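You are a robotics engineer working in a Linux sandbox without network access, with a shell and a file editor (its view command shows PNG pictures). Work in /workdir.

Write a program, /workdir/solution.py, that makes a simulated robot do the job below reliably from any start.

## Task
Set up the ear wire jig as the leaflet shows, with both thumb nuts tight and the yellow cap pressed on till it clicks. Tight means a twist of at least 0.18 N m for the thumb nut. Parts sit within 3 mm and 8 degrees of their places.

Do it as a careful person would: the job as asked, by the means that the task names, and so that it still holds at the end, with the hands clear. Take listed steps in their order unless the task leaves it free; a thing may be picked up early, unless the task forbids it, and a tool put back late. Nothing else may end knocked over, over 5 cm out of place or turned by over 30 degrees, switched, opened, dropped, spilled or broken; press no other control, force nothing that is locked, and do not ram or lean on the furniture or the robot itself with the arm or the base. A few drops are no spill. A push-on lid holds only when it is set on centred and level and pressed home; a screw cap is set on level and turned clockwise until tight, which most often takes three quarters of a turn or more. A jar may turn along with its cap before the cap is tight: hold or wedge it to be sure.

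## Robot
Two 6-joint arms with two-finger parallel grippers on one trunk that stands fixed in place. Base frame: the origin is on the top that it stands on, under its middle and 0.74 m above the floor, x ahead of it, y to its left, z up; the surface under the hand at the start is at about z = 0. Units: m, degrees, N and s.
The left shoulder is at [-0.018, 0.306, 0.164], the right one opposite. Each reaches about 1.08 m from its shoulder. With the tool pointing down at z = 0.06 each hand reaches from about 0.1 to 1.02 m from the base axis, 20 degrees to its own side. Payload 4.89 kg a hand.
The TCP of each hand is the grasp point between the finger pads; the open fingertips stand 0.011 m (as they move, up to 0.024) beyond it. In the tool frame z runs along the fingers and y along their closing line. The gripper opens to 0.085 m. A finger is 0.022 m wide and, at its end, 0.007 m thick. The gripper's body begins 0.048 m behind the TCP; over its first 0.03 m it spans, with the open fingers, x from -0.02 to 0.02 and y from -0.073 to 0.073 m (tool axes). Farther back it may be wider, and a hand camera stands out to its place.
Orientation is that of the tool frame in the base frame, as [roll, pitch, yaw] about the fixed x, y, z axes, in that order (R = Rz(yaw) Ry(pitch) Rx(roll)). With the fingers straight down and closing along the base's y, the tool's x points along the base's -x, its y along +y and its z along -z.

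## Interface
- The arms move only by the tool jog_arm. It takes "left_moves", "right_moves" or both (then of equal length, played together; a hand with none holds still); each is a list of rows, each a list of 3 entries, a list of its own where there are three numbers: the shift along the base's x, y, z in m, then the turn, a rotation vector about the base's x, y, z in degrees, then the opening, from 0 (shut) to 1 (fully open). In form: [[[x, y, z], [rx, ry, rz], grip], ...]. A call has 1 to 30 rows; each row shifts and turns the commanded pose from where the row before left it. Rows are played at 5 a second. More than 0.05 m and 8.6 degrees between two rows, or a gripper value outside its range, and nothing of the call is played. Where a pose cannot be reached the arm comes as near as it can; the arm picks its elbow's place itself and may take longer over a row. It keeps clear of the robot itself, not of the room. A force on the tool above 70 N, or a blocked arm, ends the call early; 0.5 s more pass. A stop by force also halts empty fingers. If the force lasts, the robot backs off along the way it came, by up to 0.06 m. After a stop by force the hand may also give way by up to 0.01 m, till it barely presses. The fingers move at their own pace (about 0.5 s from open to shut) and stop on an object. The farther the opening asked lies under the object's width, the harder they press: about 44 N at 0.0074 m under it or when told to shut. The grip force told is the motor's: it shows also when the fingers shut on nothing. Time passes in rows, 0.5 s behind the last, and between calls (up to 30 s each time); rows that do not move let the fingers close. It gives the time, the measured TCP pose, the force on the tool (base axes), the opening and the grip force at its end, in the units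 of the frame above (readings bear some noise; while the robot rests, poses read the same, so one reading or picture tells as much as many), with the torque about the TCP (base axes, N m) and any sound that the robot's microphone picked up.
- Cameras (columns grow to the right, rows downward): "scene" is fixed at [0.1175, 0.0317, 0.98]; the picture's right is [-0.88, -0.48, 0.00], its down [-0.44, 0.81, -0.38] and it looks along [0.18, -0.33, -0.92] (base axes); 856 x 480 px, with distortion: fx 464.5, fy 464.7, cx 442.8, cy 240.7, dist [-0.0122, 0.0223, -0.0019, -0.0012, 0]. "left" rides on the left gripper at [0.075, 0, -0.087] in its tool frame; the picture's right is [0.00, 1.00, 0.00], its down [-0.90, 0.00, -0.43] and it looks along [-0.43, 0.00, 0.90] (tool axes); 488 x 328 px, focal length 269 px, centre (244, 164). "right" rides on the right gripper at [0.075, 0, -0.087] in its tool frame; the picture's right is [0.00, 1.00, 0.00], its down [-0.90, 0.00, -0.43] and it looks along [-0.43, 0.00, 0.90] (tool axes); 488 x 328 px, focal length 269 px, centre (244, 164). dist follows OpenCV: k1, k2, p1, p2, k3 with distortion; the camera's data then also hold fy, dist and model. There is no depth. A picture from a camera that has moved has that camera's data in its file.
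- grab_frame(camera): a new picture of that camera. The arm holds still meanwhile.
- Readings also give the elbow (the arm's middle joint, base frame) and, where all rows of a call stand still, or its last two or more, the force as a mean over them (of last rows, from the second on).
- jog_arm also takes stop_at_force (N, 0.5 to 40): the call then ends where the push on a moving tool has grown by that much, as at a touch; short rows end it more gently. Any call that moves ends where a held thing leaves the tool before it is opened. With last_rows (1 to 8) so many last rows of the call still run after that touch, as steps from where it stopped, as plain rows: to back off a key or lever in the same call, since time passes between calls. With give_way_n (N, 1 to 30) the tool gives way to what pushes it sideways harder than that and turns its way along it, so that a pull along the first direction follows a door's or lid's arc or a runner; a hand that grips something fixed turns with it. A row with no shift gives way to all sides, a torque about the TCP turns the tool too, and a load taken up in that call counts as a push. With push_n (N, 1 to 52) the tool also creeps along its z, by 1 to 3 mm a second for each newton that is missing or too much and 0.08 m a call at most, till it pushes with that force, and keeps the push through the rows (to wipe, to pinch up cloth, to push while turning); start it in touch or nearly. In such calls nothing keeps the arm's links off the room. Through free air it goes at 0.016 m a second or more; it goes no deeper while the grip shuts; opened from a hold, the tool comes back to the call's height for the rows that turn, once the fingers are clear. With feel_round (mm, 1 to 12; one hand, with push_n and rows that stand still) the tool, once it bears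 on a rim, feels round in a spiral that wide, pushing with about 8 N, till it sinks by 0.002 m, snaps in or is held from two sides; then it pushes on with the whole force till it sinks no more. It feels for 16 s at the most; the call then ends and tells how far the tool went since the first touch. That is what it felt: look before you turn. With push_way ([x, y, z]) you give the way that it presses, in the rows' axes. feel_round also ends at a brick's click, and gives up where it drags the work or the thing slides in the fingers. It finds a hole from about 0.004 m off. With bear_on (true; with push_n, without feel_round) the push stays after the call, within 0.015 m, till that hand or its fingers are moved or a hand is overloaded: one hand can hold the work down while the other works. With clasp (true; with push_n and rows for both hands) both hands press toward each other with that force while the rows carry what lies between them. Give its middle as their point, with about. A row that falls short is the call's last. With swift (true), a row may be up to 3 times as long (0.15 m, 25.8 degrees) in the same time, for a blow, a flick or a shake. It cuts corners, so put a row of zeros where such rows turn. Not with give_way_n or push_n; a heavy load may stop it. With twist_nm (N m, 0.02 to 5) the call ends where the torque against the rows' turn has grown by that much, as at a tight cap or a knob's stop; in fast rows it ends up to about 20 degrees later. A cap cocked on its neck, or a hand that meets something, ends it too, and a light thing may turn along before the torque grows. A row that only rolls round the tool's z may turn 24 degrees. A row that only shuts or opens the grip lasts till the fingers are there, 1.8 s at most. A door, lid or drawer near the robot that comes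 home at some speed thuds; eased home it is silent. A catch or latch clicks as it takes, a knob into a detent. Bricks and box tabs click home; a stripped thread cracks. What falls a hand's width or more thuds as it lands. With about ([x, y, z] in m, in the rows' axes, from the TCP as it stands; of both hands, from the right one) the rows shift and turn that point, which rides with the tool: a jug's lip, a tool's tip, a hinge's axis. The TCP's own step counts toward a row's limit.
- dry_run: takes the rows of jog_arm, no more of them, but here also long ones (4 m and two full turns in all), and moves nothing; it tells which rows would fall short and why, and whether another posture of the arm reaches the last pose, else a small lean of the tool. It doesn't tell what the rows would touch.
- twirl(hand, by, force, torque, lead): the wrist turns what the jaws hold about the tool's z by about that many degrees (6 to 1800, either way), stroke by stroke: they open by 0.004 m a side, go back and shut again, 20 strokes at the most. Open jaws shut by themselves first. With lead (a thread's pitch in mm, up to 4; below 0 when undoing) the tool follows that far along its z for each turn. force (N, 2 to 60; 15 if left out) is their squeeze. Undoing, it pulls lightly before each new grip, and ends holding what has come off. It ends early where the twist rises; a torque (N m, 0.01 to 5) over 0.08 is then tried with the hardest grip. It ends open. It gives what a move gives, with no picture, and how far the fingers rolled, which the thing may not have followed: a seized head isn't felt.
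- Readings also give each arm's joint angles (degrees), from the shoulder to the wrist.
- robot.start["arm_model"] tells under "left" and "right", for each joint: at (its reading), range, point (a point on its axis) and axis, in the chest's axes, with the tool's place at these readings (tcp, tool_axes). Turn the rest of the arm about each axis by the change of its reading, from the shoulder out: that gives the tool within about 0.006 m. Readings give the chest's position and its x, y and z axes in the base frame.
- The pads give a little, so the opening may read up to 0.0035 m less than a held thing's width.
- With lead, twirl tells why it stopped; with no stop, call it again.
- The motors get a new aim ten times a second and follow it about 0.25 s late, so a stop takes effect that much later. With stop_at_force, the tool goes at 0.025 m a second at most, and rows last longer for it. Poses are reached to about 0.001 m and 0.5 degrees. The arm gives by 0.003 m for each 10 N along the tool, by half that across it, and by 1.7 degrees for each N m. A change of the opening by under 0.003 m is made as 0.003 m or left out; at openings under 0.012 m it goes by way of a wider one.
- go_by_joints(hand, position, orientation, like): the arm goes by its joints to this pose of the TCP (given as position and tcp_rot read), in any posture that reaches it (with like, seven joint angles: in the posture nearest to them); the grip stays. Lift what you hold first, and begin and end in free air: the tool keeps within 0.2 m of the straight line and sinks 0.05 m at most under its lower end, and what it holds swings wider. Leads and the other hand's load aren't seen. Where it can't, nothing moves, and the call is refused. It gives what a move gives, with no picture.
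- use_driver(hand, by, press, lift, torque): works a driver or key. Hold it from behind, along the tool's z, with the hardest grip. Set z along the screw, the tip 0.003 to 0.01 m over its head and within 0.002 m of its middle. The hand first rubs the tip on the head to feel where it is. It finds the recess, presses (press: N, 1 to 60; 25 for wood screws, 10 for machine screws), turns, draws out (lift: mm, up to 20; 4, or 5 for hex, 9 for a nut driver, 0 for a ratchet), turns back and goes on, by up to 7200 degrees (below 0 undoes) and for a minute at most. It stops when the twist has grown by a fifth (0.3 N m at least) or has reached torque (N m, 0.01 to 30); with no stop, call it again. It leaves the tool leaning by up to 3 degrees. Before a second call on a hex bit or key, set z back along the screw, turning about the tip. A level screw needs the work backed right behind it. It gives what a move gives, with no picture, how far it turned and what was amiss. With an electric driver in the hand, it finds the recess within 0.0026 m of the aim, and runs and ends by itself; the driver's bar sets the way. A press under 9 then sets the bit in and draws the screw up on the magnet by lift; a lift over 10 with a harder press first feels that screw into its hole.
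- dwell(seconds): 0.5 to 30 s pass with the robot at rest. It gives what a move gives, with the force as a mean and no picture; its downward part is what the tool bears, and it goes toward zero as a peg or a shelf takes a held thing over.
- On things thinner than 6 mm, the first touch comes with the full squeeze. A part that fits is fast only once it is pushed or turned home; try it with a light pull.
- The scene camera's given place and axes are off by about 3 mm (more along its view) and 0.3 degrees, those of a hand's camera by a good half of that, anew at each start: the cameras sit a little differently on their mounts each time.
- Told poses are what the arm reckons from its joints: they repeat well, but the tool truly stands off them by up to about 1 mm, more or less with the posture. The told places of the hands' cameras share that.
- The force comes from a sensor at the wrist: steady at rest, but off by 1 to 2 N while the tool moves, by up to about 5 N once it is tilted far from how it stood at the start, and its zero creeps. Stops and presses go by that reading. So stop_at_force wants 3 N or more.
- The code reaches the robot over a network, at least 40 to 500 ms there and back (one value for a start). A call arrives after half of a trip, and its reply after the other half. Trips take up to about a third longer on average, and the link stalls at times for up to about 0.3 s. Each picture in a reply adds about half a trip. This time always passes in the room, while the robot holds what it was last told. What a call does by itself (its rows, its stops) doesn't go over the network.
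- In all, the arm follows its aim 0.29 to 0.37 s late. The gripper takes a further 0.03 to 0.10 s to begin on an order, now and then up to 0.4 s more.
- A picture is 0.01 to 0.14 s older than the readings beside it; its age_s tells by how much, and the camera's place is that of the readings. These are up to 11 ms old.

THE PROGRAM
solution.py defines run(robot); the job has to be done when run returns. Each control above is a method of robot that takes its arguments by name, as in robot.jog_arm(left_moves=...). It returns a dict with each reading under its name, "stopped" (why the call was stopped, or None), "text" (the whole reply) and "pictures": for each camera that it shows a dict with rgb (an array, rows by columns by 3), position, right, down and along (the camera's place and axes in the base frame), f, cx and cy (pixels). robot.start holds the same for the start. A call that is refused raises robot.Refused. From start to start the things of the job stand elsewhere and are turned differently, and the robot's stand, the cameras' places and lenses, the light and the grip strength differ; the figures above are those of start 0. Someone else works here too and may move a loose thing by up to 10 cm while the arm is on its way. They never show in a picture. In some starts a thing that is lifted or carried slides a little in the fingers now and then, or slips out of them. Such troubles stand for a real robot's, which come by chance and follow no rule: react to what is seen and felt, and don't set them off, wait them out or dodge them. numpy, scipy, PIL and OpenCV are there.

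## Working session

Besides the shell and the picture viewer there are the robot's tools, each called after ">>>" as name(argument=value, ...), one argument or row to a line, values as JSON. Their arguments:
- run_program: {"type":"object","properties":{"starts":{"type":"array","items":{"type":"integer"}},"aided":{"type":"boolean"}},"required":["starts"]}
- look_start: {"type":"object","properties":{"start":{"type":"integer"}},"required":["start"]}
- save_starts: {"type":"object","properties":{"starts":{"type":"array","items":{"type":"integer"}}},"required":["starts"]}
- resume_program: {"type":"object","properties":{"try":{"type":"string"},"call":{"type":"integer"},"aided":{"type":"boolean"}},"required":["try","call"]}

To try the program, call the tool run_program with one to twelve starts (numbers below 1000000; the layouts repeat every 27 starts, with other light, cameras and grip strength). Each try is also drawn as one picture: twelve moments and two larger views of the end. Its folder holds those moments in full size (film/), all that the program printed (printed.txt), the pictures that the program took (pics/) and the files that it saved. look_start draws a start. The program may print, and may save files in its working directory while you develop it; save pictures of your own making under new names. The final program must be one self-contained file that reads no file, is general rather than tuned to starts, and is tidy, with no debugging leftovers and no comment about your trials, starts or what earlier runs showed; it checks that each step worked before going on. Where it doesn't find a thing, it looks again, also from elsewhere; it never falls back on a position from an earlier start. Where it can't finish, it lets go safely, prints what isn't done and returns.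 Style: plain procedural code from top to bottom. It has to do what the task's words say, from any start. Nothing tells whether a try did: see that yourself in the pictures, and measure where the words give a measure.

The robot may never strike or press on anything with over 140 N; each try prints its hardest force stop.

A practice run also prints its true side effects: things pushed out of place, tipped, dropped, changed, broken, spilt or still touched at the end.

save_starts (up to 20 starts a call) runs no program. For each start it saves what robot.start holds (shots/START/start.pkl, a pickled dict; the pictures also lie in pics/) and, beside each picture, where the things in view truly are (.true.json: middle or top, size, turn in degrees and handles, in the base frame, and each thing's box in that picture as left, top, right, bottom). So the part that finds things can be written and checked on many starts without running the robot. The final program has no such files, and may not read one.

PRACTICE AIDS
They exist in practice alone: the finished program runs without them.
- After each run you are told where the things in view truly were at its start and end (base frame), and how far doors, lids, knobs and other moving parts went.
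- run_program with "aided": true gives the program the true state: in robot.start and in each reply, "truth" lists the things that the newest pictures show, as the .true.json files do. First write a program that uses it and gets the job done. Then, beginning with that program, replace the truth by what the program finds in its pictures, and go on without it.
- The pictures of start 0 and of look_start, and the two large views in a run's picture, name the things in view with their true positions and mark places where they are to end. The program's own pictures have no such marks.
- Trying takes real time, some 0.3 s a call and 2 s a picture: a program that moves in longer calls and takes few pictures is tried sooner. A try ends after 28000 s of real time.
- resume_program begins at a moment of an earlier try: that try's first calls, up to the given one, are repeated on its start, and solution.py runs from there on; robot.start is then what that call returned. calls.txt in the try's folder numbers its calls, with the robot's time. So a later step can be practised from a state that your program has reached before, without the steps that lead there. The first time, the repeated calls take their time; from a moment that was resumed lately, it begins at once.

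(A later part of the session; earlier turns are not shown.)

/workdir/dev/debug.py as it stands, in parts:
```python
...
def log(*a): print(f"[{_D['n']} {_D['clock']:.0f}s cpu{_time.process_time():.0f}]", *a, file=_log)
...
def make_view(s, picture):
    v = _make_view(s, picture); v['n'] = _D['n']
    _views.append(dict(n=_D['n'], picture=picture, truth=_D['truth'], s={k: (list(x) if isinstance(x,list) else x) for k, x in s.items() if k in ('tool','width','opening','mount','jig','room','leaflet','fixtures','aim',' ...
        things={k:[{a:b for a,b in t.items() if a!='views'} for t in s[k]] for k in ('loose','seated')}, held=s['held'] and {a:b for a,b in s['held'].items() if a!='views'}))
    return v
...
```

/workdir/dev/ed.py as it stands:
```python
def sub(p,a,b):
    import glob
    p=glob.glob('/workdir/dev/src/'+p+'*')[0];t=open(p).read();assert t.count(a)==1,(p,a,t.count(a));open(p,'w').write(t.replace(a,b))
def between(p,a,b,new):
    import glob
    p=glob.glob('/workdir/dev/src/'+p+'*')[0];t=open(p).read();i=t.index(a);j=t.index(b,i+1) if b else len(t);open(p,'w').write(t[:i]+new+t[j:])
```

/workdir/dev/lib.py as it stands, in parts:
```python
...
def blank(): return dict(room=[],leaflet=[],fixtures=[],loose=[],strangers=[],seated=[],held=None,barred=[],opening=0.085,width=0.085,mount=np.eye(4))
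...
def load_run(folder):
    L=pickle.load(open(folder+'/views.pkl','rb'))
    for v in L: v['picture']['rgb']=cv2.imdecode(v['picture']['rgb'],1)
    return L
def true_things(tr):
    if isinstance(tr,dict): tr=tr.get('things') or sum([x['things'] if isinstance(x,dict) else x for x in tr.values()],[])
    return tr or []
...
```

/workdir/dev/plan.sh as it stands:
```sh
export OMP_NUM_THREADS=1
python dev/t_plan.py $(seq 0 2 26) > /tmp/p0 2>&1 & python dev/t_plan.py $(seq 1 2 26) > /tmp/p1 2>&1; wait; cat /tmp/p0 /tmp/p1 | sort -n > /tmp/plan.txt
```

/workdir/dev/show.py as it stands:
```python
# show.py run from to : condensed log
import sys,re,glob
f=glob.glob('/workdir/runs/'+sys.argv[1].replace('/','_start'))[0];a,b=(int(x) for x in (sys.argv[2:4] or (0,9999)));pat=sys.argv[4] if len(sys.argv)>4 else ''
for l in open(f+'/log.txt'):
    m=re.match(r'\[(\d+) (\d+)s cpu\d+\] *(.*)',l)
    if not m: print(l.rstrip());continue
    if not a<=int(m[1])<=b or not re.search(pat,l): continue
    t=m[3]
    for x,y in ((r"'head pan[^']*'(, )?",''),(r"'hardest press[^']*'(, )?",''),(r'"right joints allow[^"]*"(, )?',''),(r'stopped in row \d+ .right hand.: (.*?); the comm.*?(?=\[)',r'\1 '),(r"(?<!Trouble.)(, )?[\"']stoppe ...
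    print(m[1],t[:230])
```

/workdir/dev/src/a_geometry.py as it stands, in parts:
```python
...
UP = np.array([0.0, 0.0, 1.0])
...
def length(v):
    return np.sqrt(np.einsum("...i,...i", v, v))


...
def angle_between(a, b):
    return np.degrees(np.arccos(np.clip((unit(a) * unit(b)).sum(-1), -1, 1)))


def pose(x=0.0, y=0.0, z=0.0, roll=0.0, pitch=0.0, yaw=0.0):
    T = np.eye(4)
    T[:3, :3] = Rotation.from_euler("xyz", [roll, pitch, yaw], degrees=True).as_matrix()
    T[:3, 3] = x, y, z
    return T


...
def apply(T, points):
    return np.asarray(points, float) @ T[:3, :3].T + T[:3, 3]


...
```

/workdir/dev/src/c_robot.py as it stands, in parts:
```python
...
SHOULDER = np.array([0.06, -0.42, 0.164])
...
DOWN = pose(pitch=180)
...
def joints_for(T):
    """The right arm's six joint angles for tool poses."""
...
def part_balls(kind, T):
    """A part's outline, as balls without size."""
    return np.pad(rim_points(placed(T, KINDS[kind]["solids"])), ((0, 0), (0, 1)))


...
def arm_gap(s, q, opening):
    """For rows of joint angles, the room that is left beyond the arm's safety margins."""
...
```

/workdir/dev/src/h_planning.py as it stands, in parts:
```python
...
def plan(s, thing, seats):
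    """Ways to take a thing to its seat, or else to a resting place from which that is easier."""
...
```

>>> run_program(
  starts=[81,82,85,93,94,96,100,101,103,104,107],
  aided=true,
)

```text
start 81: the program ran to its end; ended at 973 s after 416 calls; force stops 0; side effects: none; picture: runs/016_start81/film.png
truly, at the start (base frame, m): large former middle [0.427, -0.415, 0.017], turned -87.0 degrees; stop peg middle [0.214, -0.279, 0.017], turned 153.0 degrees; stop peg middle [0.495, -0.353, 0.017], turned 142.0 degrees; wire guide middle [0.182, -0.21, 0.006], turned 130.0 degrees; bending lever middle [0.445, -0.198, 0.013], turned 88.0 degrees; nylon roller middle [0.14, -0.134, 0.007], turned -178.0 degrees; thumb nut middle [0.377, -0.006, 0.008], turned 9.0 degrees; thumb nut middle [0.255, 0.071, 0.008], turned 25.0 degrees; pivot cap middle [0.367, -0.066, 0.008], turned -39.0 degrees; leaflet middle [0.625, -0.297, 0.133], turned -90.0 degrees; ladybird head middle [0.427, 0.125, 0.006], turned -90.0 degrees; ladybird eye middle [0.491, 0.106, 0.007], turned 90.0 degrees; right wing case middle [0.312, 0.137, 0.006], turned -90.0 degrees; ladybird eye middle [0.491, 0.156, 0.007], turned 90.0 degrees; ladybird spot middle [0.491, 0.208, 0.007], turned 90.0 degrees; ladybird collar middle [0.426, 0.23, 0.006], turned -90.0 degrees
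truly, at the end (base frame, m): large former middle [0.304, -0.314, 0.023], turned -116.0 degrees; small former middle [0.338, -0.28, 0.023], turned 128.0 degrees; stop peg middle [0.305, -0.347, 0.023], turned 154.0 degrees; stop peg middle [0.304, -0.246, 0.023], turned 172.0 degrees; stop peg middle [0.339, -0.347, 0.023], turned -98.0 degrees; wire guide middle [0.317, -0.198, 0.026], turned 90.0 degrees; bending lever middle [0.377, -0.322, 0.033], turned -90.0 degrees; nylon roller middle [0.377, -0.291, 0.039], turned 137.0 degrees; thumb nut middle [0.351, -0.198, 0.039], turned -11.0 degrees; thumb nut middle [0.283, -0.198, 0.039], turned -21.0 degrees; pivot cap middle [0.377, -0.246, 0.04], turned -68.0 degrees; leaflet middle [0.625, -0.297, 0.133], turned -90.0 degrees; leaflet middle [0.63, 0.43, 0.133], turned -90.0 degrees; leaf plaque middle [0.373, 0.43, 0.018], turned -90.0 degrees

start 82: the program ran to its end; ended at 1257 s after 479 calls; force stops 0; side effects: none; picture: runs/016_start82/film.png
truly, at the start (base frame, m): large former middle [0.288, -0.473, 0.017], turned 175.0 degrees; small former middle [0.255, -0.608, 0.017], turned 121.0 degrees; stop peg middle [0.41, -0.548, 0.017], turned -63.0 degrees; stop peg middle [0.341, -0.469, 0.006], turned 0.0 degrees; stop peg middle [0.544, -0.591, 0.017], turned 135.0 degrees; wire guide middle [0.314, -0.12, 0.006], turned 79.0 degrees; bending lever middle [0.433, -0.374, 0.013], turned -85.0 degrees; nylon roller middle [0.487, -0.094, 0.007], turned -156.0 degrees; thumb nut middle [0.47, -0.197, 0.008], turned 164.0 degrees; thumb nut middle [0.44, -0.15, 0.008], turned -178.0 degrees; ladybird head middle [0.427, 0.075, 0.006], turned -90.0 degrees; ladybird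 eye middle [0.491, 0.056, 0.007], turned 90.0 degrees; right wing case middle [0.312, 0.087, 0.006], turned -90.0 degrees; ladybird eye middle [0.491, 0.106, 0.007], turned 90.0 degrees; ladybird spot middle [0.491, 0.158, 0.007], turned 90.0 degrees; ladybird collar middle [0.426, 0.18, 0.006], turned -90.0 degrees
truly, at the end (base frame, m): large former middle [0.304, -0.364, 0.023], turned 50.0 degrees; small former middle [0.339, -0.33, 0.023], turned 61.0 degrees; stop peg middle [0.338, -0.398, 0.023], turned -78.0 degrees; stop peg middle [0.304, -0.398, 0.023], turned 11.0 degrees; stop peg middle [0.305, -0.295, 0.023], turned 165.0 degrees; wire guide middle [0.317, -0.248, 0.026], turned 90.0 degrees; bending lever middle [0.377, -0.372, 0.033], turned -90.0 degrees; nylon roller middle [0.378, -0.341, 0.039], turned 173.0 degrees; thumb nut middle [0.351, -0.248, 0.039], turned 152.0 degrees; thumb nut middle [0.283, -0.248, 0.039], turned 148.0 degrees; leaflet middle [0.619, -0.316, 0.133], turned -88.0 degrees; leaflet middle [0.63, 0.38, 0.133], turned -90.0 degrees; ladybird feeler middle [0.456, 0.552, 0.005], turned 0.0 degrees; leaf plaque middle [0.373, 0.38, 0.018], turned -90.0 degrees

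start 85: the program ran to its end; ended at 1729 s after 634 calls; force stops 0; side effects: none; picture: runs/016_start85/film.png
truly, at the start (base frame, m): large former middle [0.097, -0.696, 0.017], turned -119.0 degrees; small former middle [0.463, -0.468, 0.017], turned -93.0 degrees; stop peg middle [0.368, -0.719, 0.006], turned 0.0 degrees; stop peg middle [0.121, -0.879, 0.017], turned -100.0 degrees; stop peg middle [0.43, -0.583, 0.006], turned 89.0 degrees; wire guide middle [0.327, -0.359, 0.006], turned -138.0 degrees; bending lever middle [0.163, -0.594, 0.013], turned -88.0 degrees; nylon roller middle [0.48, -0.558, 0.007], turned 76.0 degrees; thumb nut middle [0.219, -0.281, 0.008], turned -149.0 degrees; pivot cap middle [0.196, -0.213, 0.008], turned -140.0 degrees; ladybird collar middle [0.427, -0.07, 0.006], turned -90.0 degrees; left wing case middle [0.312, -0.067, 0.006], turned -90.0 degrees; ladybird spot middle [0.491, -0.04, 0.007], turned 90.0 degrees; ladybird spot middle [0.491, -0.092, 0.007], turned 90.0 degrees; right wing case middle [0.312, -0.163, 0.006], turned -90.0 degrees; ladybird head middle [0.427, -0.175, 0.006], turned -90.0 degrees
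truly, at the end (base frame, m): large former middle [0.304, -0.614, 0.023], turned -58.0 degrees; small former middle [0.338, -0.58, 0.023], turned -124.0 degrees; stop peg middle [0.304, -0.648, 0.023], turned -122.0 degrees; stop peg middle [0.305, -0.546, 0.023], turned 124.0 degrees; stop peg middle [0.339, -0.648, 0.023], turned 56.0 degrees; wire guide middle [0.317, -0.498, 0.026], turned -90.0 degrees; bending lever middle [0.377, -0.622, 0.033], turned -90.0 degrees; nylon roller middle [0.377, -0.591, 0.039], turned 68.0 degrees; thumb nut middle [0.283, -0.498, 0.039], turned 113.0 degrees; thumb nut middle [0.351, -0.498, 0.039], turned -179.0 degrees; pivot cap middle [0.377, -0.546, 0.04], turned -81.0 degrees; leaflet middle [0.621, -0.65, 0.133], turned -90.0 degrees; ladybird leg middle [0.444, 0.408, 0.005], turned 0.0 degrees; ladybird leg middle [0.334, 0.408, 0.005], turned 0.0 degrees; ladybird leg middle [0.444, 0.361, 0.005], turned 0.0 degrees; ladybird leg middle [0.334, 0.361, 0.005], turned 0.0 degrees

start 93: the program ran to its end; ended at 1079 s after 438 calls; force stops 0; side effects: none; picture: runs/016_start93/film.png
truly, at the start (base frame, m): large former middle [0.462, -0.48, 0.017], turned 144.0 degrees; stop peg middle [0.327, -0.115, 0.017], turned -136.0 degrees; stop peg middle [0.367, -0.422, 0.017], turned 20.0 degrees; wire guide middle [0.435, -0.161, 0.006], turned -98.0 degrees; bending lever middle [0.452, -0.351, 0.013], turned -107.0 degrees; nylon roller middle [0.201, -0.081, 0.007], turned 55.0 degrees; thumb nut middle [0.139, -0.296, 0.008], turned -42.0 degrees; thumb nut middle [0.476, -0.102, 0.008], turned -82.0 degrees; pivot cap middle [0.195, -0.266, 0.008], turned 52.0 degrees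; ladybird eye middle [0.491, 0.106, 0.007], turned 90.0 degrees; ladybird head middle [0.427, 0.125, 0.006], turned -90.0 degrees; ladybird eye middle [0.491, 0.156, 0.007], turned 90.0 degrees; right wing case middle [0.312, 0.137, 0.006], turned -90.0 degrees; ladybird spot middle [0.491, 0.208, 0.007], turned 90.0 degrees; leaflet middle [0.615, -0.31, 0.133], turned -89.0 degrees; ladybird collar middle [0.426, 0.23, 0.006], turned -90.0 degrees
truly, at the end (base frame, m): large former middle [0.304, -0.313, 0.023], turned 99.0 degrees; small former middle [0.338, -0.28, 0.023], turned -37.0 degrees; stop peg middle [0.338, -0.348, 0.023], turned -166.0 degrees; stop peg middle [0.304, -0.246, 0.023], turned -172.0 degrees; stop peg middle [0.305, -0.348, 0.023], turned 21.0 degrees; wire guide middle [0.317, -0.198, 0.026], turned -90.0 degrees; bending lever middle [0.377, -0.322, 0.033], turned -90.0 degrees; nylon roller middle [0.377, -0.291, 0.039], turned 10.0 degrees; thumb nut middle [0.283, -0.198, 0.039], turned 19.0 degrees; thumb nut middle [0.351, -0.198, 0.039], turned -80.0 degrees; pivot cap middle [0.377, -0.246, 0.04], turned -154.0 degrees; leaflet middle [0.615, -0.31, 0.133], turned -89.0 degrees; leaflet middle [0.63, 0.43, 0.133], turned -90.0 degrees; leaf plaque middle [0.373, 0.43, 0.018], turned -90.0 degrees

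start 94: the program ran to its end; ended at 1171 s after 459 calls; force stops 0; side effects: none; picture: runs/016_start94/film.png
truly, at the start (base frame, m): large former middle [0.418, -0.766, 0.017], turned 164.0 degrees; small former middle [0.458, -0.584, 0.017], turned -13.0 degrees; stop peg middle [0.361, -0.793, 0.017], turned 77.0 degrees; stop peg middle [0.442, -0.491, 0.017], turned 138.0 degrees; stop peg middle [0.242, -0.631, 0.006], turned 92.0 degrees; wire guide middle [0.29, -0.227, 0.006], turned 85.0 degrees; bending lever middle [0.223, -0.365, 0.013], turned -107.0 degrees; nylon roller middle [0.422, -0.189, 0.007], turned 152.0 degrees; thumb nut middle [0.426, -0.3, 0.008], turned 116.0 degrees; thumb nut middle [0.445, -0.413, 0.008], turned 68.0 degrees; pivot cap middle [0.151, -0.144, 0.008], turned 122.0 degrees; ladybird eye middle [0.491, -0.044, 0.007], turned 90.0 degrees; leaflet middle [0.615, -0.43, 0.133], turned -90.0 degrees; ladybird eye middle [0.491, 0.006, 0.007], turned 90.0 degrees; ladybird spot middle [0.491, 0.058, 0.007], turned 90.0 degrees; ladybird head middle [0.427, -0.025, 0.006], turned -90.0 degrees
truly, at the end (base frame, m): large former middle [0.304, -0.464, 0.023], turned 179.0 degrees; small former middle [0.338, -0.43, 0.023], turned 2.0 degrees; stop peg middle [0.304, -0.395, 0.023], turned 17.0 degrees; stop peg middle [0.338, -0.498, 0.023], turned 124.0 degrees; stop peg middle [0.305, -0.498, 0.023], turned -18.0 degrees; wire guide middle [0.317, -0.348, 0.026], turned 90.0 degrees; bending lever middle [0.377, -0.472, 0.033], turned -90.0 degrees; nylon roller middle [0.378, -0.441, 0.039], turned 111.0 degrees; thumb nut middle [0.351, -0.348, 0.039], turned 90.0 degrees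; thumb nut middle [0.283, -0.348, 0.039], turned 51.0 degrees; pivot cap middle [0.377, -0.396, 0.04], turned 57.0 degrees; leaflet middle [0.615, -0.43, 0.133], turned -90.0 degrees

start 96: the program ran to its end; ended at 1421 s after 506 calls; force stops 0; side effects: none; picture: runs/016_start96/film.png
truly, at the start (base frame, m): large former middle [0.365, -0.692, 0.017], turned 91.0 degrees; small former middle [0.173, -0.502, 0.017], turned -23.0 degrees; stop peg middle [0.437, -0.457, 0.017], turned 69.0 degrees; stop peg middle [0.436, -0.562, 0.017], turned 52.0 degrees; stop peg middle [0.361, -0.576, 0.006], turned 86.0 degrees; wire guide middle [0.235, -0.183, 0.006], turned -13.0 degrees; bending lever middle [0.391, -0.379, 0.013], turned -93.0 degrees; nylon roller middle [0.38, -0.174, 0.007], turned -129.0 degrees; thumb nut middle [0.319, -0.207, 0.008], turned 48.0 degrees; thumb nut middle [0.428, -0.19, 0.008], turned -161.0 degrees; pivot cap middle [0.131, -0.262, 0.008], turned -55.0 degrees; ladybird eye middle [0.441, 0.006, 0.007], turned 90.0 degrees; ladybird eye middle [0.441, 0.056, 0.007], turned 90.0 degrees; ladybird spot middle [0.441, 0.108, 0.007], turned 90.0 degrees; ladybird head middle [0.377, 0.025, 0.006], turned -90.0 degrees; ladybird spot middle [0.441, 0.16, 0.007], turned 90.0 degrees
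truly, at the end (base frame, m): large former middle [0.255, -0.414, 0.023], turned -109.0 degrees; small former middle [0.288, -0.38, 0.023], turned 39.0 degrees; stop peg middle [0.254, -0.346, 0.023], turned 40.0 degrees; stop peg middle [0.288, -0.448, 0.023], turned 37.0 degrees; stop peg middle [0.254, -0.448, 0.023], turned 117.0 degrees; wire guide middle [0.267, -0.298, 0.026], turned -90.0 degrees; bending lever middle [0.327, -0.422, 0.033], turned -89.0 degrees; nylon roller middle [0.327, -0.391, 0.039], turned -164.0 degrees; thumb nut middle [0.233, -0.298, 0.039], turned 17.0 degrees; thumb nut middle [0.301, -0.298, 0.039], turned -178.0 degrees; pivot cap middle [0.327, -0.346, 0.04], turned -26.0 degrees; leaflet middle [0.568, -0.306, 0.133], turned -88.0 degrees; leaflet middle [0.58, 0.33, 0.133], turned -90.0 degrees

start 100: the program ran to its end; ended at 1655 s after 710 calls; force stops 0; side effects: none; picture: runs/016_start100/film.png
truly, at the start (base frame, m): large former middle [0.32, -0.69, 0.017], turned 116.0 degrees; small former middle [0.235, -0.651, 0.011], turned 106.0 degrees; stop peg middle [0.368, -0.651, 0.017], turned -32.0 degrees; stop peg middle [0.23, -0.267, 0.006], turned 91.0 degrees; wire guide middle [0.182, -0.081, 0.006], turned -161.0 degrees; bending lever middle [0.462, -0.274, 0.013], turned -86.0 degrees; nylon roller middle [0.451, -0.021, 0.007], turned 160.0 degrees; thumb nut middle [0.391, -0.18, 0.008], turned 161.0 degrees; thumb nut middle [0.422, -0.112, 0.008], turned -34.0 degrees; pivot cap middle [0.175, -0.178, 0.008], turned 11.0 degrees; ladybird eye middle [0.491, 0.056, 0.007], turned 90.0 degrees; ladybird head middle [0.427, 0.075, 0.006], turned -90.0 degrees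; ladybird eye middle [0.491, 0.106, 0.007], turned 90.0 degrees; ladybird spot middle [0.491, 0.158, 0.007], turned 90.0 degrees; right wing case middle [0.312, 0.087, 0.006], turned -90.0 degrees; ladybird collar middle [0.426, 0.18, 0.006], turned -90.0 degrees
truly, at the end (base frame, m): large former middle [0.304, -0.364, 0.023], turned -169.0 degrees; small former middle [0.338, -0.33, 0.023], turned -116.0 degrees; stop peg middle [0.304, -0.398, 0.023], turned 94.0 degrees; stop peg middle [0.338, -0.398, 0.023], turned -143.0 degrees; stop peg middle [0.304, -0.296, 0.023], turned -95.0 degrees; wire guide middle [0.317, -0.248, 0.026], turned 90.0 degrees; bending lever middle [0.376, -0.372, 0.033], turned -90.0 degrees; nylon roller middle [0.376, -0.34, 0.039], turned 82.0 degrees; thumb nut middle [0.351, -0.248, 0.039], turned 148.0 degrees; thumb nut middle [0.283, -0.248, 0.039], turned -68.0 degrees; pivot cap middle [0.377, -0.296, 0.04], turned -18.0 degrees; leaflet middle [0.613, -0.288, 0.133], turned -93.0 degrees; leaflet middle [0.63, 0.38, 0.133], turned -90.0 degrees; ladybird feeler middle [0.456, 0.552, 0.005], turned 0.0 degrees; ladybird feeler middle [0.366, 0.552, 0.005], turned 0.0 degrees; ladybird leg middle [0.444, 0.611, 0.005], turned 0.0 degrees

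start 101: the program ran to its end; ended at 1235 s after 448 calls; force stops 0; side effects: none; picture: runs/016_start101/film.png
truly, at the start (base frame, m): large former middle [0.168, -0.312, 0.017], turned 84.0 degrees; small former middle [0.416, -0.561, 0.011], turned -90.0 degrees; stop peg middle [0.448, -0.344, 0.017], turned -130.0 degrees; stop peg middle [0.344, -0.634, 0.017], turned 31.0 degrees; stop peg middle [0.438, -0.453, 0.017], turned -7.0 degrees; wire guide middle [0.352, -0.109, 0.006], turned -1.0 degrees; bending lever middle [0.416, 0.031, 0.013], turned 176.0 degrees; nylon roller middle [0.168, -0.258, 0.007], turned 144.0 degrees; thumb nut middle [0.244, -0.014, 0.008], turned -64.0 degrees; thumb nut middle [0.408, -0.067, 0.008], turned -36.0 degrees; pivot cap middle [0.08, 0.003, 0.008], turned 93.0 degrees; ladybird eye middle [0.491, 0.106, 0.007], turned 90.0 degrees; ladybird head middle [0.427, 0.125, 0.006], turned -90.0 degrees; leaflet middle [0.592, -0.303, 0.133], turned -91.0 degrees; ladybird eye middle [0.491, 0.156, 0.007], turned 90.0 degrees; right wing case middle [0.312, 0.137, 0.006], turned -90.0 degrees
truly, at the end (base frame, m): large former middle [0.304, -0.314, 0.023], turned 99.0 degrees; small former middle [0.338, -0.28, 0.023], turned -34.0 degrees; stop peg middle [0.339, -0.348, 0.023], turned -145.0 degrees; stop peg middle [0.305, -0.246, 0.023], turned -44.0 degrees; stop peg middle [0.305, -0.347, 0.023], turned -22.0 degrees; wire guide middle [0.317, -0.198, 0.026], turned -90.0 degrees; bending lever middle [0.377, -0.322, 0.033], turned -90.0 degrees; nylon roller middle [0.378, -0.291, 0.039], turned -171.0 degrees; thumb nut middle [0.351, -0.198, 0.039], turned -101.0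 degrees; thumb nut middle [0.283, -0.198, 0.039], turned -73.0 degrees; pivot cap middle [0.377, -0.246, 0.04], turned -130.0 degrees; leaflet middle [0.592, -0.303, 0.133], turned -91.0 degrees; leaflet middle [0.63, 0.43, 0.133], turned -90.0 degrees; leaf plaque middle [0.373, 0.43, 0.018], turned -90.0 degrees

start 103: the program ran to its end; ended at 1448 s after 460 calls; force stops 1, the hardest at 70 N; side effects: none; picture: runs/016_start103/film.png
truly, at the start (base frame, m): large former middle [0.39, -0.826, 0.017], turned -153.0 degrees; small former middle [0.151, -0.734, 0.017], turned 132.0 degrees; stop peg middle [0.354, -0.78, 0.017], turned 84.0 degrees; stop peg middle [0.322, -0.97, 0.017], turned 169.0 degrees; stop peg middle [0.193, -0.759, 0.017], turned 19.0 degrees; wire guide middle [0.398, -0.479, 0.006], turned 11.0 degrees; bending lever middle [0.414, -0.674, 0.013], turned -101.0 degrees; thumb nut middle [0.103, -0.716, 0.008], turned 1.0 degrees; thumb nut middle [0.237, -0.287, 0.008], turned 130.0 degrees; pivot cap middle [0.297, -0.339, 0.008], turned 13.0 degrees; leaflet middle [0.58, 0.08, 0.133], turned -90.0 degrees; ladybird spot middle [0.441, -0.09, 0.007], turned 90.0 degrees; ladybird spot middle [0.441, -0.142, 0.007], turned 90.0 degrees; ladybird collar middle [0.377, -0.12, 0.006], turned -90.0 degrees; ladybird eye middle [0.441, -0.194, 0.007], turned 90.0 degrees; ladybird eye middle [0.441, -0.244, 0.007], turned 90.0 degrees
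truly, at the end (base frame, m): small former middle [0.151, -0.734, 0.017], turned 132.0 degrees; stop peg middle [0.322, -0.97, 0.017], turned 169.0 degrees; wire guide middle [0.267, -0.548, 0.026], turned 90.0 degrees; bending lever middle [0.414, -0.674, 0.013], turned -101.0 degrees; nylon roller middle [0.212, -0.451, 0.007], turned 106.0 degrees; thumb nut middle [0.301, -0.548, 0.04], turned 41.0 degrees; thumb nut middle [0.233, -0.548, 0.04], turned 69.0 degrees; leaflet middle [0.573, -0.674, 0.133], turned -88.0 degrees; ladybird head middle [0.377, -0.225, 0.006], turned -90.0 degrees; ladybird eye middle [0.441, -0.244, 0.007], turned 90.0 degrees; ladybird eye middle [0.441, -0.194, 0.007], turned 90.0 degrees; left wing case middle [0.262, -0.117, 0.006], turned -90.0 degrees; ladybird leg middle [0.394, 0.358, 0.005], turned 0.0 degrees
Not done: the thumb nut could not be fitted

start 104: the program ran to its end; ended at 1177 s after 420 calls; force stops 0; side effects: none; picture: runs/016_start104/film.png
truly, at the start (base frame, m): large former middle [0.385, -0.483, 0.017], turned -153.0 degrees; stop peg middle [0.201, -0.438, 0.017], turned -75.0 degrees; stop peg middle [0.467, -0.504, 0.017], turned 46.0 degrees; stop peg middle [0.26, -0.452, 0.017], turned 94.0 degrees; wire guide middle [0.432, -0.181, 0.006], turned -106.0 degrees; bending lever middle [0.417, -0.332, 0.013], turned -92.0 degrees; nylon roller middle [0.199, 0.063, 0.007], turned -122.0 degrees; thumb nut middle [0.16, -0.272, 0.008], turned 128.0 degrees; thumb nut middle [0.213, -0.353, 0.008], turned 41.0 degrees; pivot cap middle [0.285, -0.1, 0.008], turned -41.0 degrees; ladybird eye middle [0.491, 0.056, 0.007], turned 90.0 degrees; ladybird head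 middle [0.427, 0.075, 0.006], turned -90.0 degrees; ladybird eye middle [0.491, 0.106, 0.007], turned 90.0 degrees; ladybird spot middle [0.491, 0.158, 0.007], turned 90.0 degrees; right wing case middle [0.312, 0.087, 0.006], turned -90.0 degrees; ladybird collar middle [0.426, 0.18, 0.006], turned -90.0 degrees
truly, at the end (base frame, m): large former middle [0.304, -0.364, 0.023], turned -139.0 degrees; small former middle [0.338, -0.33, 0.023], turned -89.0 degrees; stop peg middle [0.304, -0.296, 0.023], turned -150.0 degrees; stop peg middle [0.338, -0.398, 0.023], turned 16.0 degrees; stop peg middle [0.304, -0.398, 0.023], turned 125.0 degrees; wire guide middle [0.317, -0.248, 0.026], turned -90.0 degrees; bending lever middle [0.378, -0.372, 0.033], turned -90.0 degrees; nylon roller middle [0.378, -0.341, 0.039], turned 156.0 degrees; thumb nut middle [0.283, -0.248, 0.039], turned 50.0 degrees; thumb nut middle [0.351, -0.248, 0.039], turned -9.0 degrees; pivot cap middle [0.377, -0.296, 0.04], turned -71.0 degrees; leaflet middle [0.616, -0.4, 0.133], turned -86.0 degrees; leaflet middle [0.63, 0.38, 0.133], turned -90.0 degrees; ladybird feeler middle [0.456, 0.552, 0.005], turned 0.0 degrees; leaf plaque middle [0.373, 0.38, 0.018], turned -90.0 degrees

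start 107: the program ran to its end; ended at 1361 s after 511 calls; force stops 0; side effects: none; picture: runs/016_start107/film.png
truly, at the start (base frame, m): large former middle [0.339, -0.348, 0.023], turned 122.0 degrees; small former middle [0.181, -0.355, 0.017], turned -127.0 degrees; stop peg middle [0.396, -0.49, 0.006], turned -1.0 degrees; stop peg middle [0.431, -0.399, 0.017], turned -100.0 degrees; wire guide middle [0.35, -0.061, 0.006], turned 136.0 degrees; bending lever middle [0.454, -0.214, 0.013], turned 100.0 degrees; nylon roller middle [0.171, -0.031, 0.007], turned 120.0 degrees; thumb nut middle [0.198, -0.193, 0.008], turned 44.0 degrees; thumb nut middle [0.468, -0.006, 0.008], turned -69.0 degrees; leaflet middle [0.599, -0.378, 0.133], turned -90.0 degrees; ladybird head middle [0.427, 0.125, 0.006], turned -90.0 degrees; ladybird eye middle [0.491, 0.106, 0.007], turned 90.0 degrees; right wing case middle [0.312, 0.137, 0.006], turned -90.0 degrees; ladybird eye middle [0.491, 0.156, 0.007], turned 90.0 degrees; ladybird spot middle [0.491, 0.208, 0.007], turned 90.0 degrees; ladybird collar middle [0.426, 0.23, 0.006], turned -90.0 degrees
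truly, at the end (base frame, m): large former middle [0.304, -0.314, 0.023], turned 106.0 degrees; small former middle [0.338, -0.28, 0.023], turned -163.0 degrees; stop peg middle [0.304, -0.348, 0.023], turned 123.0 degrees; stop peg middle [0.304, -0.245, 0.023], turned -171.0 degrees; stop peg middle [0.338, -0.348, 0.023], turned -100.0 degrees; wire guide middle [0.317, -0.198, 0.026], turned 90.0 degrees; bending lever middle [0.378, -0.322, 0.033], turned -90.0 degrees; nylon roller middle [0.378, -0.291, 0.039], turned 68.0 degrees; thumb nut middle [0.283, -0.198, 0.039], turned 8.0 degrees; thumb nut middle [0.351, -0.198, 0.039], turned -86.0 degrees; pivot cap middle [0.377, -0.246, 0.04], turned -92.0 degrees; leaflet middle [0.599, -0.378, 0.133], turned -90.0 degrees; leaflet middle [0.63, 0.43, 0.133], turned -90.0 degrees; leaf plaque middle [0.373, 0.43, 0.018], turned -90.0 degrees; ladybird feeler middle [0.456, 0.602, 0.005], turned 0.0 degrees; ladybird feeler middle [0.366, 0.602, 0.005], turned 0.0 degrees
```

```bash
cd /workdir
for d in runs/016_*; do echo "${d#*start}: $(grep '!!' $d/log.txt | sed -E "s/^\[([0-9]+)[^]]*\] !! /\1 /; s/(Trouble|NoWay)//; s/stopped in row [0-9]+ \(right hand\)://; s/; the commanded.*//" | cut -c1-75 | head -9 | tr '\n' ';')"; done; python dev/show.py 016/103 0 9999 twirl | head -14 | cut -c1-4,58-230
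```

```text
100: 172 insert (' the held thing left the tool;301 insert (' the held thing left the tool;354 take ('the nylon roller is no longer where it was');455 take ('the fingers did not close on the large former');584 put_down (' the held thing left the tool;
101: 
103: 154 tighten ('the thumb nut did not get tight');200 take (' the force on the tool passed its limit at 70 N (the readings ar;202 recover (' the held thing left the tool;253 take (' the held thing left the tool;304 take (' the held thing left the tool;356 take (' the held thing left the tool;408 take (' the held thing left the tool;460 take (' the held thing left the tool;460 do_step ('the thumb nut could not be fitted');
104: 
107: 278 take (' the held thing left the tool;
81: 
82: 
85: 62 take ('the fingers did not close on the wire guide');601 take ('the stop peg cannot be got at');
93: 
94: 
96: 281 take ('the fingers did not close on the small former');
110 ad: 1} [.3008 -.5478 .0644] [-180 .2 2.3] F [-.9 .6 .6] w .0389 .1  [fingers rolled: 900 strokes: 6]
111 ad: 1} [.3013 -.5477 .0613] [179.7 .7 3.1] F [-.8 .5 .6] w .0389 0  [fingers rolled: 900 strokes: 6]
112 ad: 1} [.301 -.5476 .0597] [-179.8 .6 20.6] F [-.7 -.1 -.1] w .0392 .2 the twist at the wrist rose to the torque asked for [fingers rolled: 347 strokes: 4 stopped: the twist
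149 ad: 1} [.2331 -.5484 .0657] [178.9 -1.3 154] F [-1.6 -.2 .6] w .0384 0  [fingers rolled: 440 strokes: 7]
150 ad: 1} [.2329 -.5484 .0651] [178.3 -.6 154.2] F [-.3 .5 .4] w .0384 0  [fingers rolled: 420 strokes: 7]
151 ad: 1} [.2331 -.5483 .0628] [178.5 -.6 154] F [0 -.3 .3] w .0367 .1  [fingers rolled: 420 strokes: 7]
152 ad: 1} [.2333 -.5482 .0608] [178.5 -.3 154.1] F [-.3 -.4 .4] w .0389 .2  [fingers rolled: 420 strokes: 7]
153 ad: 1} [.2325 -.5481 .0595] [179.6 1.4 -164.6] F [-.5 -.3 -.1] w .0255 32.8 the arm has no room for the strokes [fingers rolled: 158 strokes: 5 stopped: the arm has no room 
154 ad: 1} [.2328 -.5477 .0595] [-179.3 1.1 -140] F [-.3 -.6 .1] w .0384 .2 the arm was blocked (arm near the robots body)stops so far: 1 "stopped: the arm was blocked (arm near
```

```bash
cd /workdir && python dev/show.py 016/85 59 63; python dev/show.py 016/96 279 282; python dev/show.py 016/100 453 456; python dev/show.py 016/107 272 280 | cut -c1-200;  grep -h twirl runs/016_start103/log.txt | sed -n '4p;8p' | sed 's/.* w 0/w 0/' | cut -c1-500; for d in runs/016_*; do echo "${d#*start}: $(grep 'twirl' $d/log.txt | sed -E 's/.*\} \[[-0-9.]+, [-0-9.]+, ([0-9.]+)\].*rolled: ([0-9]+).*strokes: ([0-9]+).*/\1,\2,\3/' | sed 's/^0.0//' | cut -c1-14| tr '\n' ' ')"; done
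```

```text
59 j 2  [.3257 -.3595 .0567] [179.9 -.2 131.6] F [-.4 -.6 -.1] w .0339 .1 
60 j 9 {saf: 5} [.3254 -.3594 .0274] [179.9 -.2 131.5] F [-.4 -.2 .1] w .0339 .1 
60 feel_down [[326.1 -358.9 26.9 -180 -0 131.5] 0 5]  -> .0005
61 j 1  [.3255 -.3593 .0274] [-179.6 -.1 131.6] F [.2 0 0] w .0141 .1 
62 j 1  [.3255 -.3593 .0273] [-179.6 -.1 131.6] F [.1 0 -.1] w .0339 .1 
62 !! take Trouble(the fingers did not close on the wire guide)
63 dwell 0 {seconds: 2} [.3255 -.3593 .0273] [-179.6 -.1 131.6] F [0 0 -.1] w .0339 0 
279 j 9 {saf: 5} [.1824 -.5048 .0435] [-179.9 20 -14.9] F [-1.5 .3 .3] w .0324 .2 
279 feel_down [[182.6 -504.4 43.9 180 20 -15] 0 5]  -> -.0004
280 j 1  [.1824 -.5048 .0434] [-179.9 20 -14.9] F [-1.6 .5 0] w .0125 .1 
281 j 1  [.1824 -.5048 .0434] [-179.9 20 -14.9] F [-1.6 .4 .1] w .0324 0 
281 !! take Trouble(the fingers did not close on the small former)
282 dwell 0 {seconds: 2} [.1823 -.5048 .0434] [-179.9 20 -14.9] F [-1.4 .3 .2] w .0324 0  
453 j 9 {saf: 5} [.3245 -.6869 .0424] [-179.8 -20.2 -150.2] F [-.5 -.2 1.2] w .0444 .1 
453 feel_down [[324.4 -687.6 42.7 180 -20 -150] 0 5]  -> -.0003
454 j 1  [.3245 -.6869 .0424] [-179.8 -20.2 -150.2] F [.1 .1 1] w .0244 .1 
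455 j 1  [.3245 -.6869 .0424] [-179.8 -20.2 -150.2] F [.4 .2 1] w .0444 .1 
455 !! take Trouble(the fingers did not close on the large former)
456 dwell 0 {seconds: 2} [.3245 -.687 .0424] [-179.8 -20.2 -150.2] F [.1 .2 1.2] w .0444 0 
273 j 21  [.1906 -.3381 .0957] [-179.9 -29.8 -120.1] F [-.4 -.7 -.5] w .0321 .1 
275 j 2  [.1842 -.3498 .0735] [-179.9 -29.8 -120.2] F [-1.5 -.4 -.2] w .0321 .1 
276 j 9 {saf: 5} [.1843 -.3498 .0436] [-179.9 -29.8 -120.2] F [-1.5 -.2 .2] w .0321 0 
276 feel_down [[183.9 -349.5 43.8 180 -30 -120] 0 5]  -> -.0002
277 j 1  [.1844 -.3497 .0437] [179.9 -30.2 -120.1] F [-1.4 -.2 -.1] w .0216 20.8 
278 j 6  [.1855 -.3455 .0812] [-180 -30.2 -120.1] F [-1 0 -.7] w .012 0 the held thing left the tool [
278 !! take Trouble(stopped in row 5 (right hand): the held thing left the tool)
279 dwell 0 {seconds: 2} [.1855 -.3455 .0812] [179.9 -30.2 -120.1] F [-.9 -.4 -.9] w .012 0  
280 j 6  [.1912 -.3346 .1326] [179.9 -30.2 -120.1] F [-1.1 -.1 -.8] w .012 0 
w 0.0384 0.0  ['head pan, tilt: [-32.4, 47.0]', 'fingers rolled: 440.0', 'strokes: 7']
w 0.0255 32.8 the arm has no room for the strokes ['head pan, tilt: [-32.4, 47.0]', 'fingers rolled: 158.0', 'strokes: 5', 'stopped: the arm has no room for the strokes']
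100: 625,900,7 59,900,7 565,383,5 635,900,7 596,900,7 575,398,5 
101: 636,900,7 606,900,7 593,340,5 635,900,7 597,900,7 584,374,5 
103: 644,900,6 613,900,6 597,347,4 657,440,7 651,420,7 628,420,7 608,420,7 595,158,5 595,32,3 
104: 624,900,7 601,900,7 591,331,5 623,900,7 596,900,7 58,394,5 
107: 643,900,7 618,900,7 605,369,5 637,900,7 6,900,7 591,369,5 
81: 636,900,7 606,900,7 587,342,5 635,900,7 593,900,7 577,332,5 
82: 629,900,7 606,900,7 591,341,5 631,900,7 593,900,7 587,369,5 
85: 619,900,6 59,900,6 58,371,5 632,900,6 593,900,6 584,371,4 
93: 635,900,7 607,900,7 594,369,5 625,900,6 598,900,6 583,376,4 
94: 612,900,6 577,900,6 561,374,4 622,890,6 592,900,6 582,380,5 
96: 644,900,7 61,900,7 596,388,5 653,430,7 641,410,7 633,420,7 625,420,7 609,420,7 606,75,3 
```

```bash
cd /workdir && cat > dev/t_hold.py <<'E'
exec(open('/workdir/dev/lib.py').read())
def centre(kind):
    P=part_balls(kind,np.eye(4))[:,:3];return (P.min(0)+P.max(0))/2
def held_views(pat):
    for f in sorted(glob.glob('/workdir/runs/'+pat)):
        for v in load_run(f):
            if v['held']:
                s=blank();s.update(v['s']);s.update(v['things']);s['held']=v['held'];w=make_view(s,v['picture']);k=v['held']['kind'];T=w['tool']@v['held']['pose'];c=apply(T,centre(k))
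                t=min([t for t in true_things(v['truth']) if t['name']==k],key=lambda t:length(t['centre']-c),default=None)
                yield f.split('start')[1],v['n'],s,w,T,t,c
if __name__=='__main__':
    last=None;E=[]
    for f,n,s,w,T,t,c in held_views(sys.argv[1]):
        first=last is None or last[0]!=f or n-last[1]>8;last=(f,n)
        if t is None: print(f,n,'none');continue
        e=(t['centre']-c)*1000;E.append(np.r_[e,t['tilt'],first])
        if first and (length(e)>1.9 or t['tilt']>2): print(f,n,s['held']['kind'],e.round(1),'tool',(e@w['tool'][:3,:3]).round(1),t['tilt'],'lean',angle_between(w['tool'][:3,2],-UP).round())
    E=np.array(E);print(np.median(np.abs(E[E[:,4]>0]),0),np.median(np.abs(E[E[:,4]==0]),0));print(t)
E
OMP_NUM_THREADS=1 python dev/t_hold.py '016_*'; python - <<'E'
exec(open('/workdir/dev/lib.py').read())
L=load_run('/workdir/runs/016_start81');print([t for t in true_things(L[-1]['truth']) if t['name'] in('thumb nut','pivot cap')][1:])
E
python dev/show.py 016/100 0 9999 'left the tool|find' | grep -v '!!' | cut -c1-120 | grep -A1 ' j '; python dev/show.py 016/107 278 330 find
```

```text
100 259 pivot cap [ 0.4 -0.5  2. ] tool [ 0.5 -0.3 -2. ] 0 lean 0.0
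100 426 small former [ 1.3 -1.8  0.9] tool [-2.1  0.3  1.2] 0 lean 50.0
100 501 large former [-0.8 -2.5  0. ] tool [-1.6  1.2  1.8] 3 lean 50.0
104 204 pivot cap [0.3 1.  1.8] tool [-0.9 -0.5 -1.8] 0 lean 0.0
107 135 thumb nut [ 1.9 -0.1  0.9] tool [-1.9 -0.1 -0.9] 0 lean 0.0
107 207 pivot cap [ 0.4 -0.3  2.3] tool [-0.4  0.4 -2.3] 0 lean 0.0
82 173 bending lever [-0.4 -0.8 -2.5] tool [0.8 0.4 2.5] 4 lean 0.0
96 409 stop peg [-1.5 -0.7 -1.2] tool [-1.4 -0.2  1.5] 0 lean 10.0
[0.3514 0.3471 0.4228 0.     1.    ] [0.3569 0.3109 0.4257 0.     0.    ]
{'name': 'stop peg', 'centre': [0.255, -0.449, 0.04], 'size': [0.013, 0.013, 0.034], 'yaw': 117.0, 'tilt': 0, 'foot_top_z': [0.023, 0.057]}
[{'name': 'thumb nut', 'centre': [0.283, -0.198, 0.039], 'size': [0.026, 0.026, 0.015], 'yaw': -21.0, 'tilt': 0, 'foot_top_z': [0.032, 0.047]}, {'name': 'pivot cap', 'centre': [0.377, -0.246, 0.04], 'size': [0.022, 0.022, 0.015], 'yaw': -68.0, 'tilt': 0, 'foot_top_z': [0.032, 0.047]}]
172 j 9  [.3848 -.3481 .1041] [179.8 0 -89.9] F [.5 -.4 0] w .002 0 the held thing left the tool [heard: thud
217 find [bending lever]  -> {bending lever [419.7 -256.7 -.2 0 0 -88.5] score: .743 support: .6545}
--
301 j 17  [.4594 -.0843 .0977] [179.9 .3 -52.2] F [-.2 -.3 -.5] w .01 0 the held thing left the tool [
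350 find [nylon roller]  -> {nylon roller [494.6 16 9.4 179 90 -25.5] score: .7902 support: .8011}
--
584 j 28  [.3997 -.1338 .1894] [-168.3 -4.8 165.7] F [.3 .2 .3] w .0032 .1 the held thing left the tool [heard: thud
627 find [stop peg]  -> {stop peg [447.9 -155.9 6.2 -179.9 90 155.6] score: .8088 support: .75}
322 find [small former]  -> {small former [180.2 -355.4 -.3 -0 0 -0] score: .8578 support: .8404}
```

```bash
cd /workdir && cat > dev/stat.py <<'E'
import glob,re,sys,numpy as np,collections
np.set_printoptions(suppress=True,precision=2,linewidth=200)
A=collections.defaultdict(list);Fd=collections.defaultdict(list);C=collections.defaultdict(list);R=collections.Counter();N=collections.Counter();P=[]
for f in sorted(glob.glob('/workdir/runs/'+sys.argv[1]+'/log.txt')):
    fr=0;ch=[]
    for l in open(f):
        if '] as_seated' in l:
            m=re.search(r"as_seated \['(.*?)', (\[.*?\]).*-> (.*)",l);d=eval(m[3]);e=np.array(d['pose'])-eval(m[2]);A[m[1]].append([d['score'],d['support'],np.hypot(*e[:2]),e[2],np.hypot(*e[3:5])])
        if '] find' in l and '->' in l: d=eval(l.split('-> ')[1]);Fd[d['kind']].append(d['score'])
        if 'feel_round' in l: fr+=1
        if 'snap' in l and 'heard' in l: P.append(re.search(r'F \[.*?, .*?, (.*?)\]',l)[1])
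        if '] check_hold' in l and '->' in l and l.split('-> ')[1][0]=='[': ch.append(eval(l.split('-> ')[1])[-1])
        if '] as_seated' in l: R[m[1]]+=fr;N[m[1]]+=1;fr=0;C[m[1]]+=ch;ch=[]
for k,a in A.items():
    a=np.array(a);print(k.ljust(14),'min',a.min(0),'max',a.max(0)[2:],'find',min(Fd[k]),'feel',R[k],'/',N[k],'hold',np.percentile(C[k] or [0],[0,50]))
print('snap',P)
E
mv dev/stat.py dev/stats.py; python dev/stats.py '016_*'; grep -h feel_round runs/016_*/log.txt | sed -E 's/.*first touch//; s/-?[0-9.]+/N/g' | cut -c1-170 | sort | uniq -c; grep -c "  dry" runs/016_*/log.txt | tr '\n' ' ' | sed 's/runs.016_start//g;s/.log.txt//g'; grep -h -o "heard[^']*" runs/016*/log.txt | sort | uniq -c; grep -c leant runs/016_*/log.txt | grep -v ':0'; for d in runs/016_*; do tail -1 $d/log.txt | cut -d']' -f1; done | tr '\n' ' '
```

```text
wire guide     min [ 0.79  0.68  0.14 -0.9   0.1 ] max [ 0.82 -0.2   0.81] find 0.7915 feel 4 / 11 hold [0.5  0.79]
thumb nut      min [ 0.79  0.82  0.   -1.    0.4 ] max [ 0.54 -0.2   1.17] find 0.7643 feel 1 / 21 hold [0.51 0.84]
bending lever  min [ 0.71  0.56  0.2  -0.8   0.63] max [0.76 0.2  2.94] find 0.6928 feel 1 / 10 hold [0.24 0.55]
pivot cap      min [ 0.78  0.67  0.1  -1.4   0.1 ] max [ 0.41 -0.7   0.71] find 0.7773 feel 4 / 10 hold [0.67 0.93]
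nylon roller   min [ 0.66  0.88  0.22 -0.3   0.5 ] max [1.06 0.   1.06] find 0.7861 feel 0 / 10 hold [0.65 0.89]
small former   min [ 0.79  0.72  0.14 -0.2   0.2 ] max [0.58 0.4  0.7 ] find 0.7759 feel 1 / 10 hold [0.51 0.79]
large former   min [ 0.83  0.84  0.1  -0.1   0.  ] max [0.57 0.6  0.98] find 0.7246 feel 1 / 10 hold [0.57 0.87]
stop peg       min [0.79 0.72 0.1  0.3  0.1 ] max [0.54 0.9  0.73] find 0.722 feel 0 / 30 hold [0.43 0.66]
snap ['20.6', '27.3', '26.7', '20.1', '15.4', '21.6', '11.5', '11.9', '14.9', '24.1']
      3 : [N, N, N]', 'head pan, tilt: [N, N]', 'stopped in row N (right hand): it sank and bears again, or is held from two sides; the commanded pose is now the measured one']
      8 : [N, N, N]', 'stopped in row N (right hand): it sank and bears again, or is held from two sides; the commanded pose is now the measured one']
      1 : [N, N, N]']
100:2 101:0 103:0 104:0 107:0 81:0 82:0 85:0 93:0 94:1 96:0      10 heard: snap
      2 heard: thud
[710 1655s cpu513 [448 1235s cpu144 [460 1448s cpu208 [420 1175s cpu94 [511 1360s cpu236 [416 972s cpu103 [479 1256s cpu261 [634 1728s cpu482 [438 1079s cpu160 [459 1171s cpu207 [506 1421s cpu256 
```

```bash
cd /workdir && cat > /tmp/a.py <<'E'
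exec(open('/workdir/dev/lib.py').read())
import re
for n in (81,85,94,96,103):
    prev=None;o=[]
    for l in open(f'runs/016_start{n}/log.txt'):
        m=re.search(r'(jog_arm|dwell|twirl).*?(\[[-\d., ]+\]) (\[[-\d., ]+\]) F',l)
        if not m: continue
        T=pose(*eval(m[2]),*eval(m[3]));r=int(np.degrees(joints_for(T)[5]))
        if m[1]=='twirl':
            if prev[0]!='twirl': o.append(f'|start {prev[1]}');S=prev[2]
            o.append(f"{r}({re.search(r'rolled: (\d+)',l)[1]}/{re.search(r'strokes: (\d+)',l)[1]})")
        prev=(m[1],r,T)
    print(n,*o)
    if n in(85,96,103):
        s=blank();p=np.r_[S[:2,3],.036];out=np.degrees(np.arctan2(*(p-SHOULDER)[1::-1]))
        for lean in (0,3,6) if n==103 else (1.5,):
            q=np.tile(joints_for(pose(*p,pitch=lean,yaw=out)@pose(z=.0235)@DOWN),(12,1));q[:,5]=np.radians(range(-165,166,30));print('  lean',lean,(arm_gap(s,q,.034)*1000).round())
E
OMP_NUM_THREADS=1 python /tmp/a.py
```

```text
81 |start 8 8(900/7) 9(900/7) 6(342/5) |start 19 20(900/7) 21(900/7) 19(332/5)
85 |start -41 138(900/6) 138(900/6) -18(371/5) |start 70 70(900/6) 71(900/6) 39(371/4)
  lean 1.5 [18. 18. 18. 18. 18. 10. 10. 18. 18. 18. 18. 18.]
94 |start 93 92(900/6) 93(900/6) 51(374/4) |start 160 149(890/6) 148(900/6) -2(380/5)
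96 |start 0 -1(900/7) -2(900/7) -28(388/5) |start -50 -41(430/7) -52(410/7) -53(420/7) -54(420/7) -55(420/7) -87(75/3)
  lean 1.5 [ 5.  5.  5.  5.  3. -5. -5.  5.  5.  5.  5.  5.]
103 |start 120 120(900/6) 120(900/6) 102(347/4) |start -67 -48(440/7) -50(420/7) -49(420/7) -50(420/7) -92(158/5) -116(32/3)
  lean 0 [ 1.  1.  1.  1.  1. -5. -5.  1.  1.  1.  1.  1.]
  lean 3 [12. 12. 12. 12. 12. -2. -2. 12. 12. 12. 12. 12.]
  lean 6 [23. 23. 23. 23. 23.  2.  2. 23. 23. 23. 23. 23.]
```

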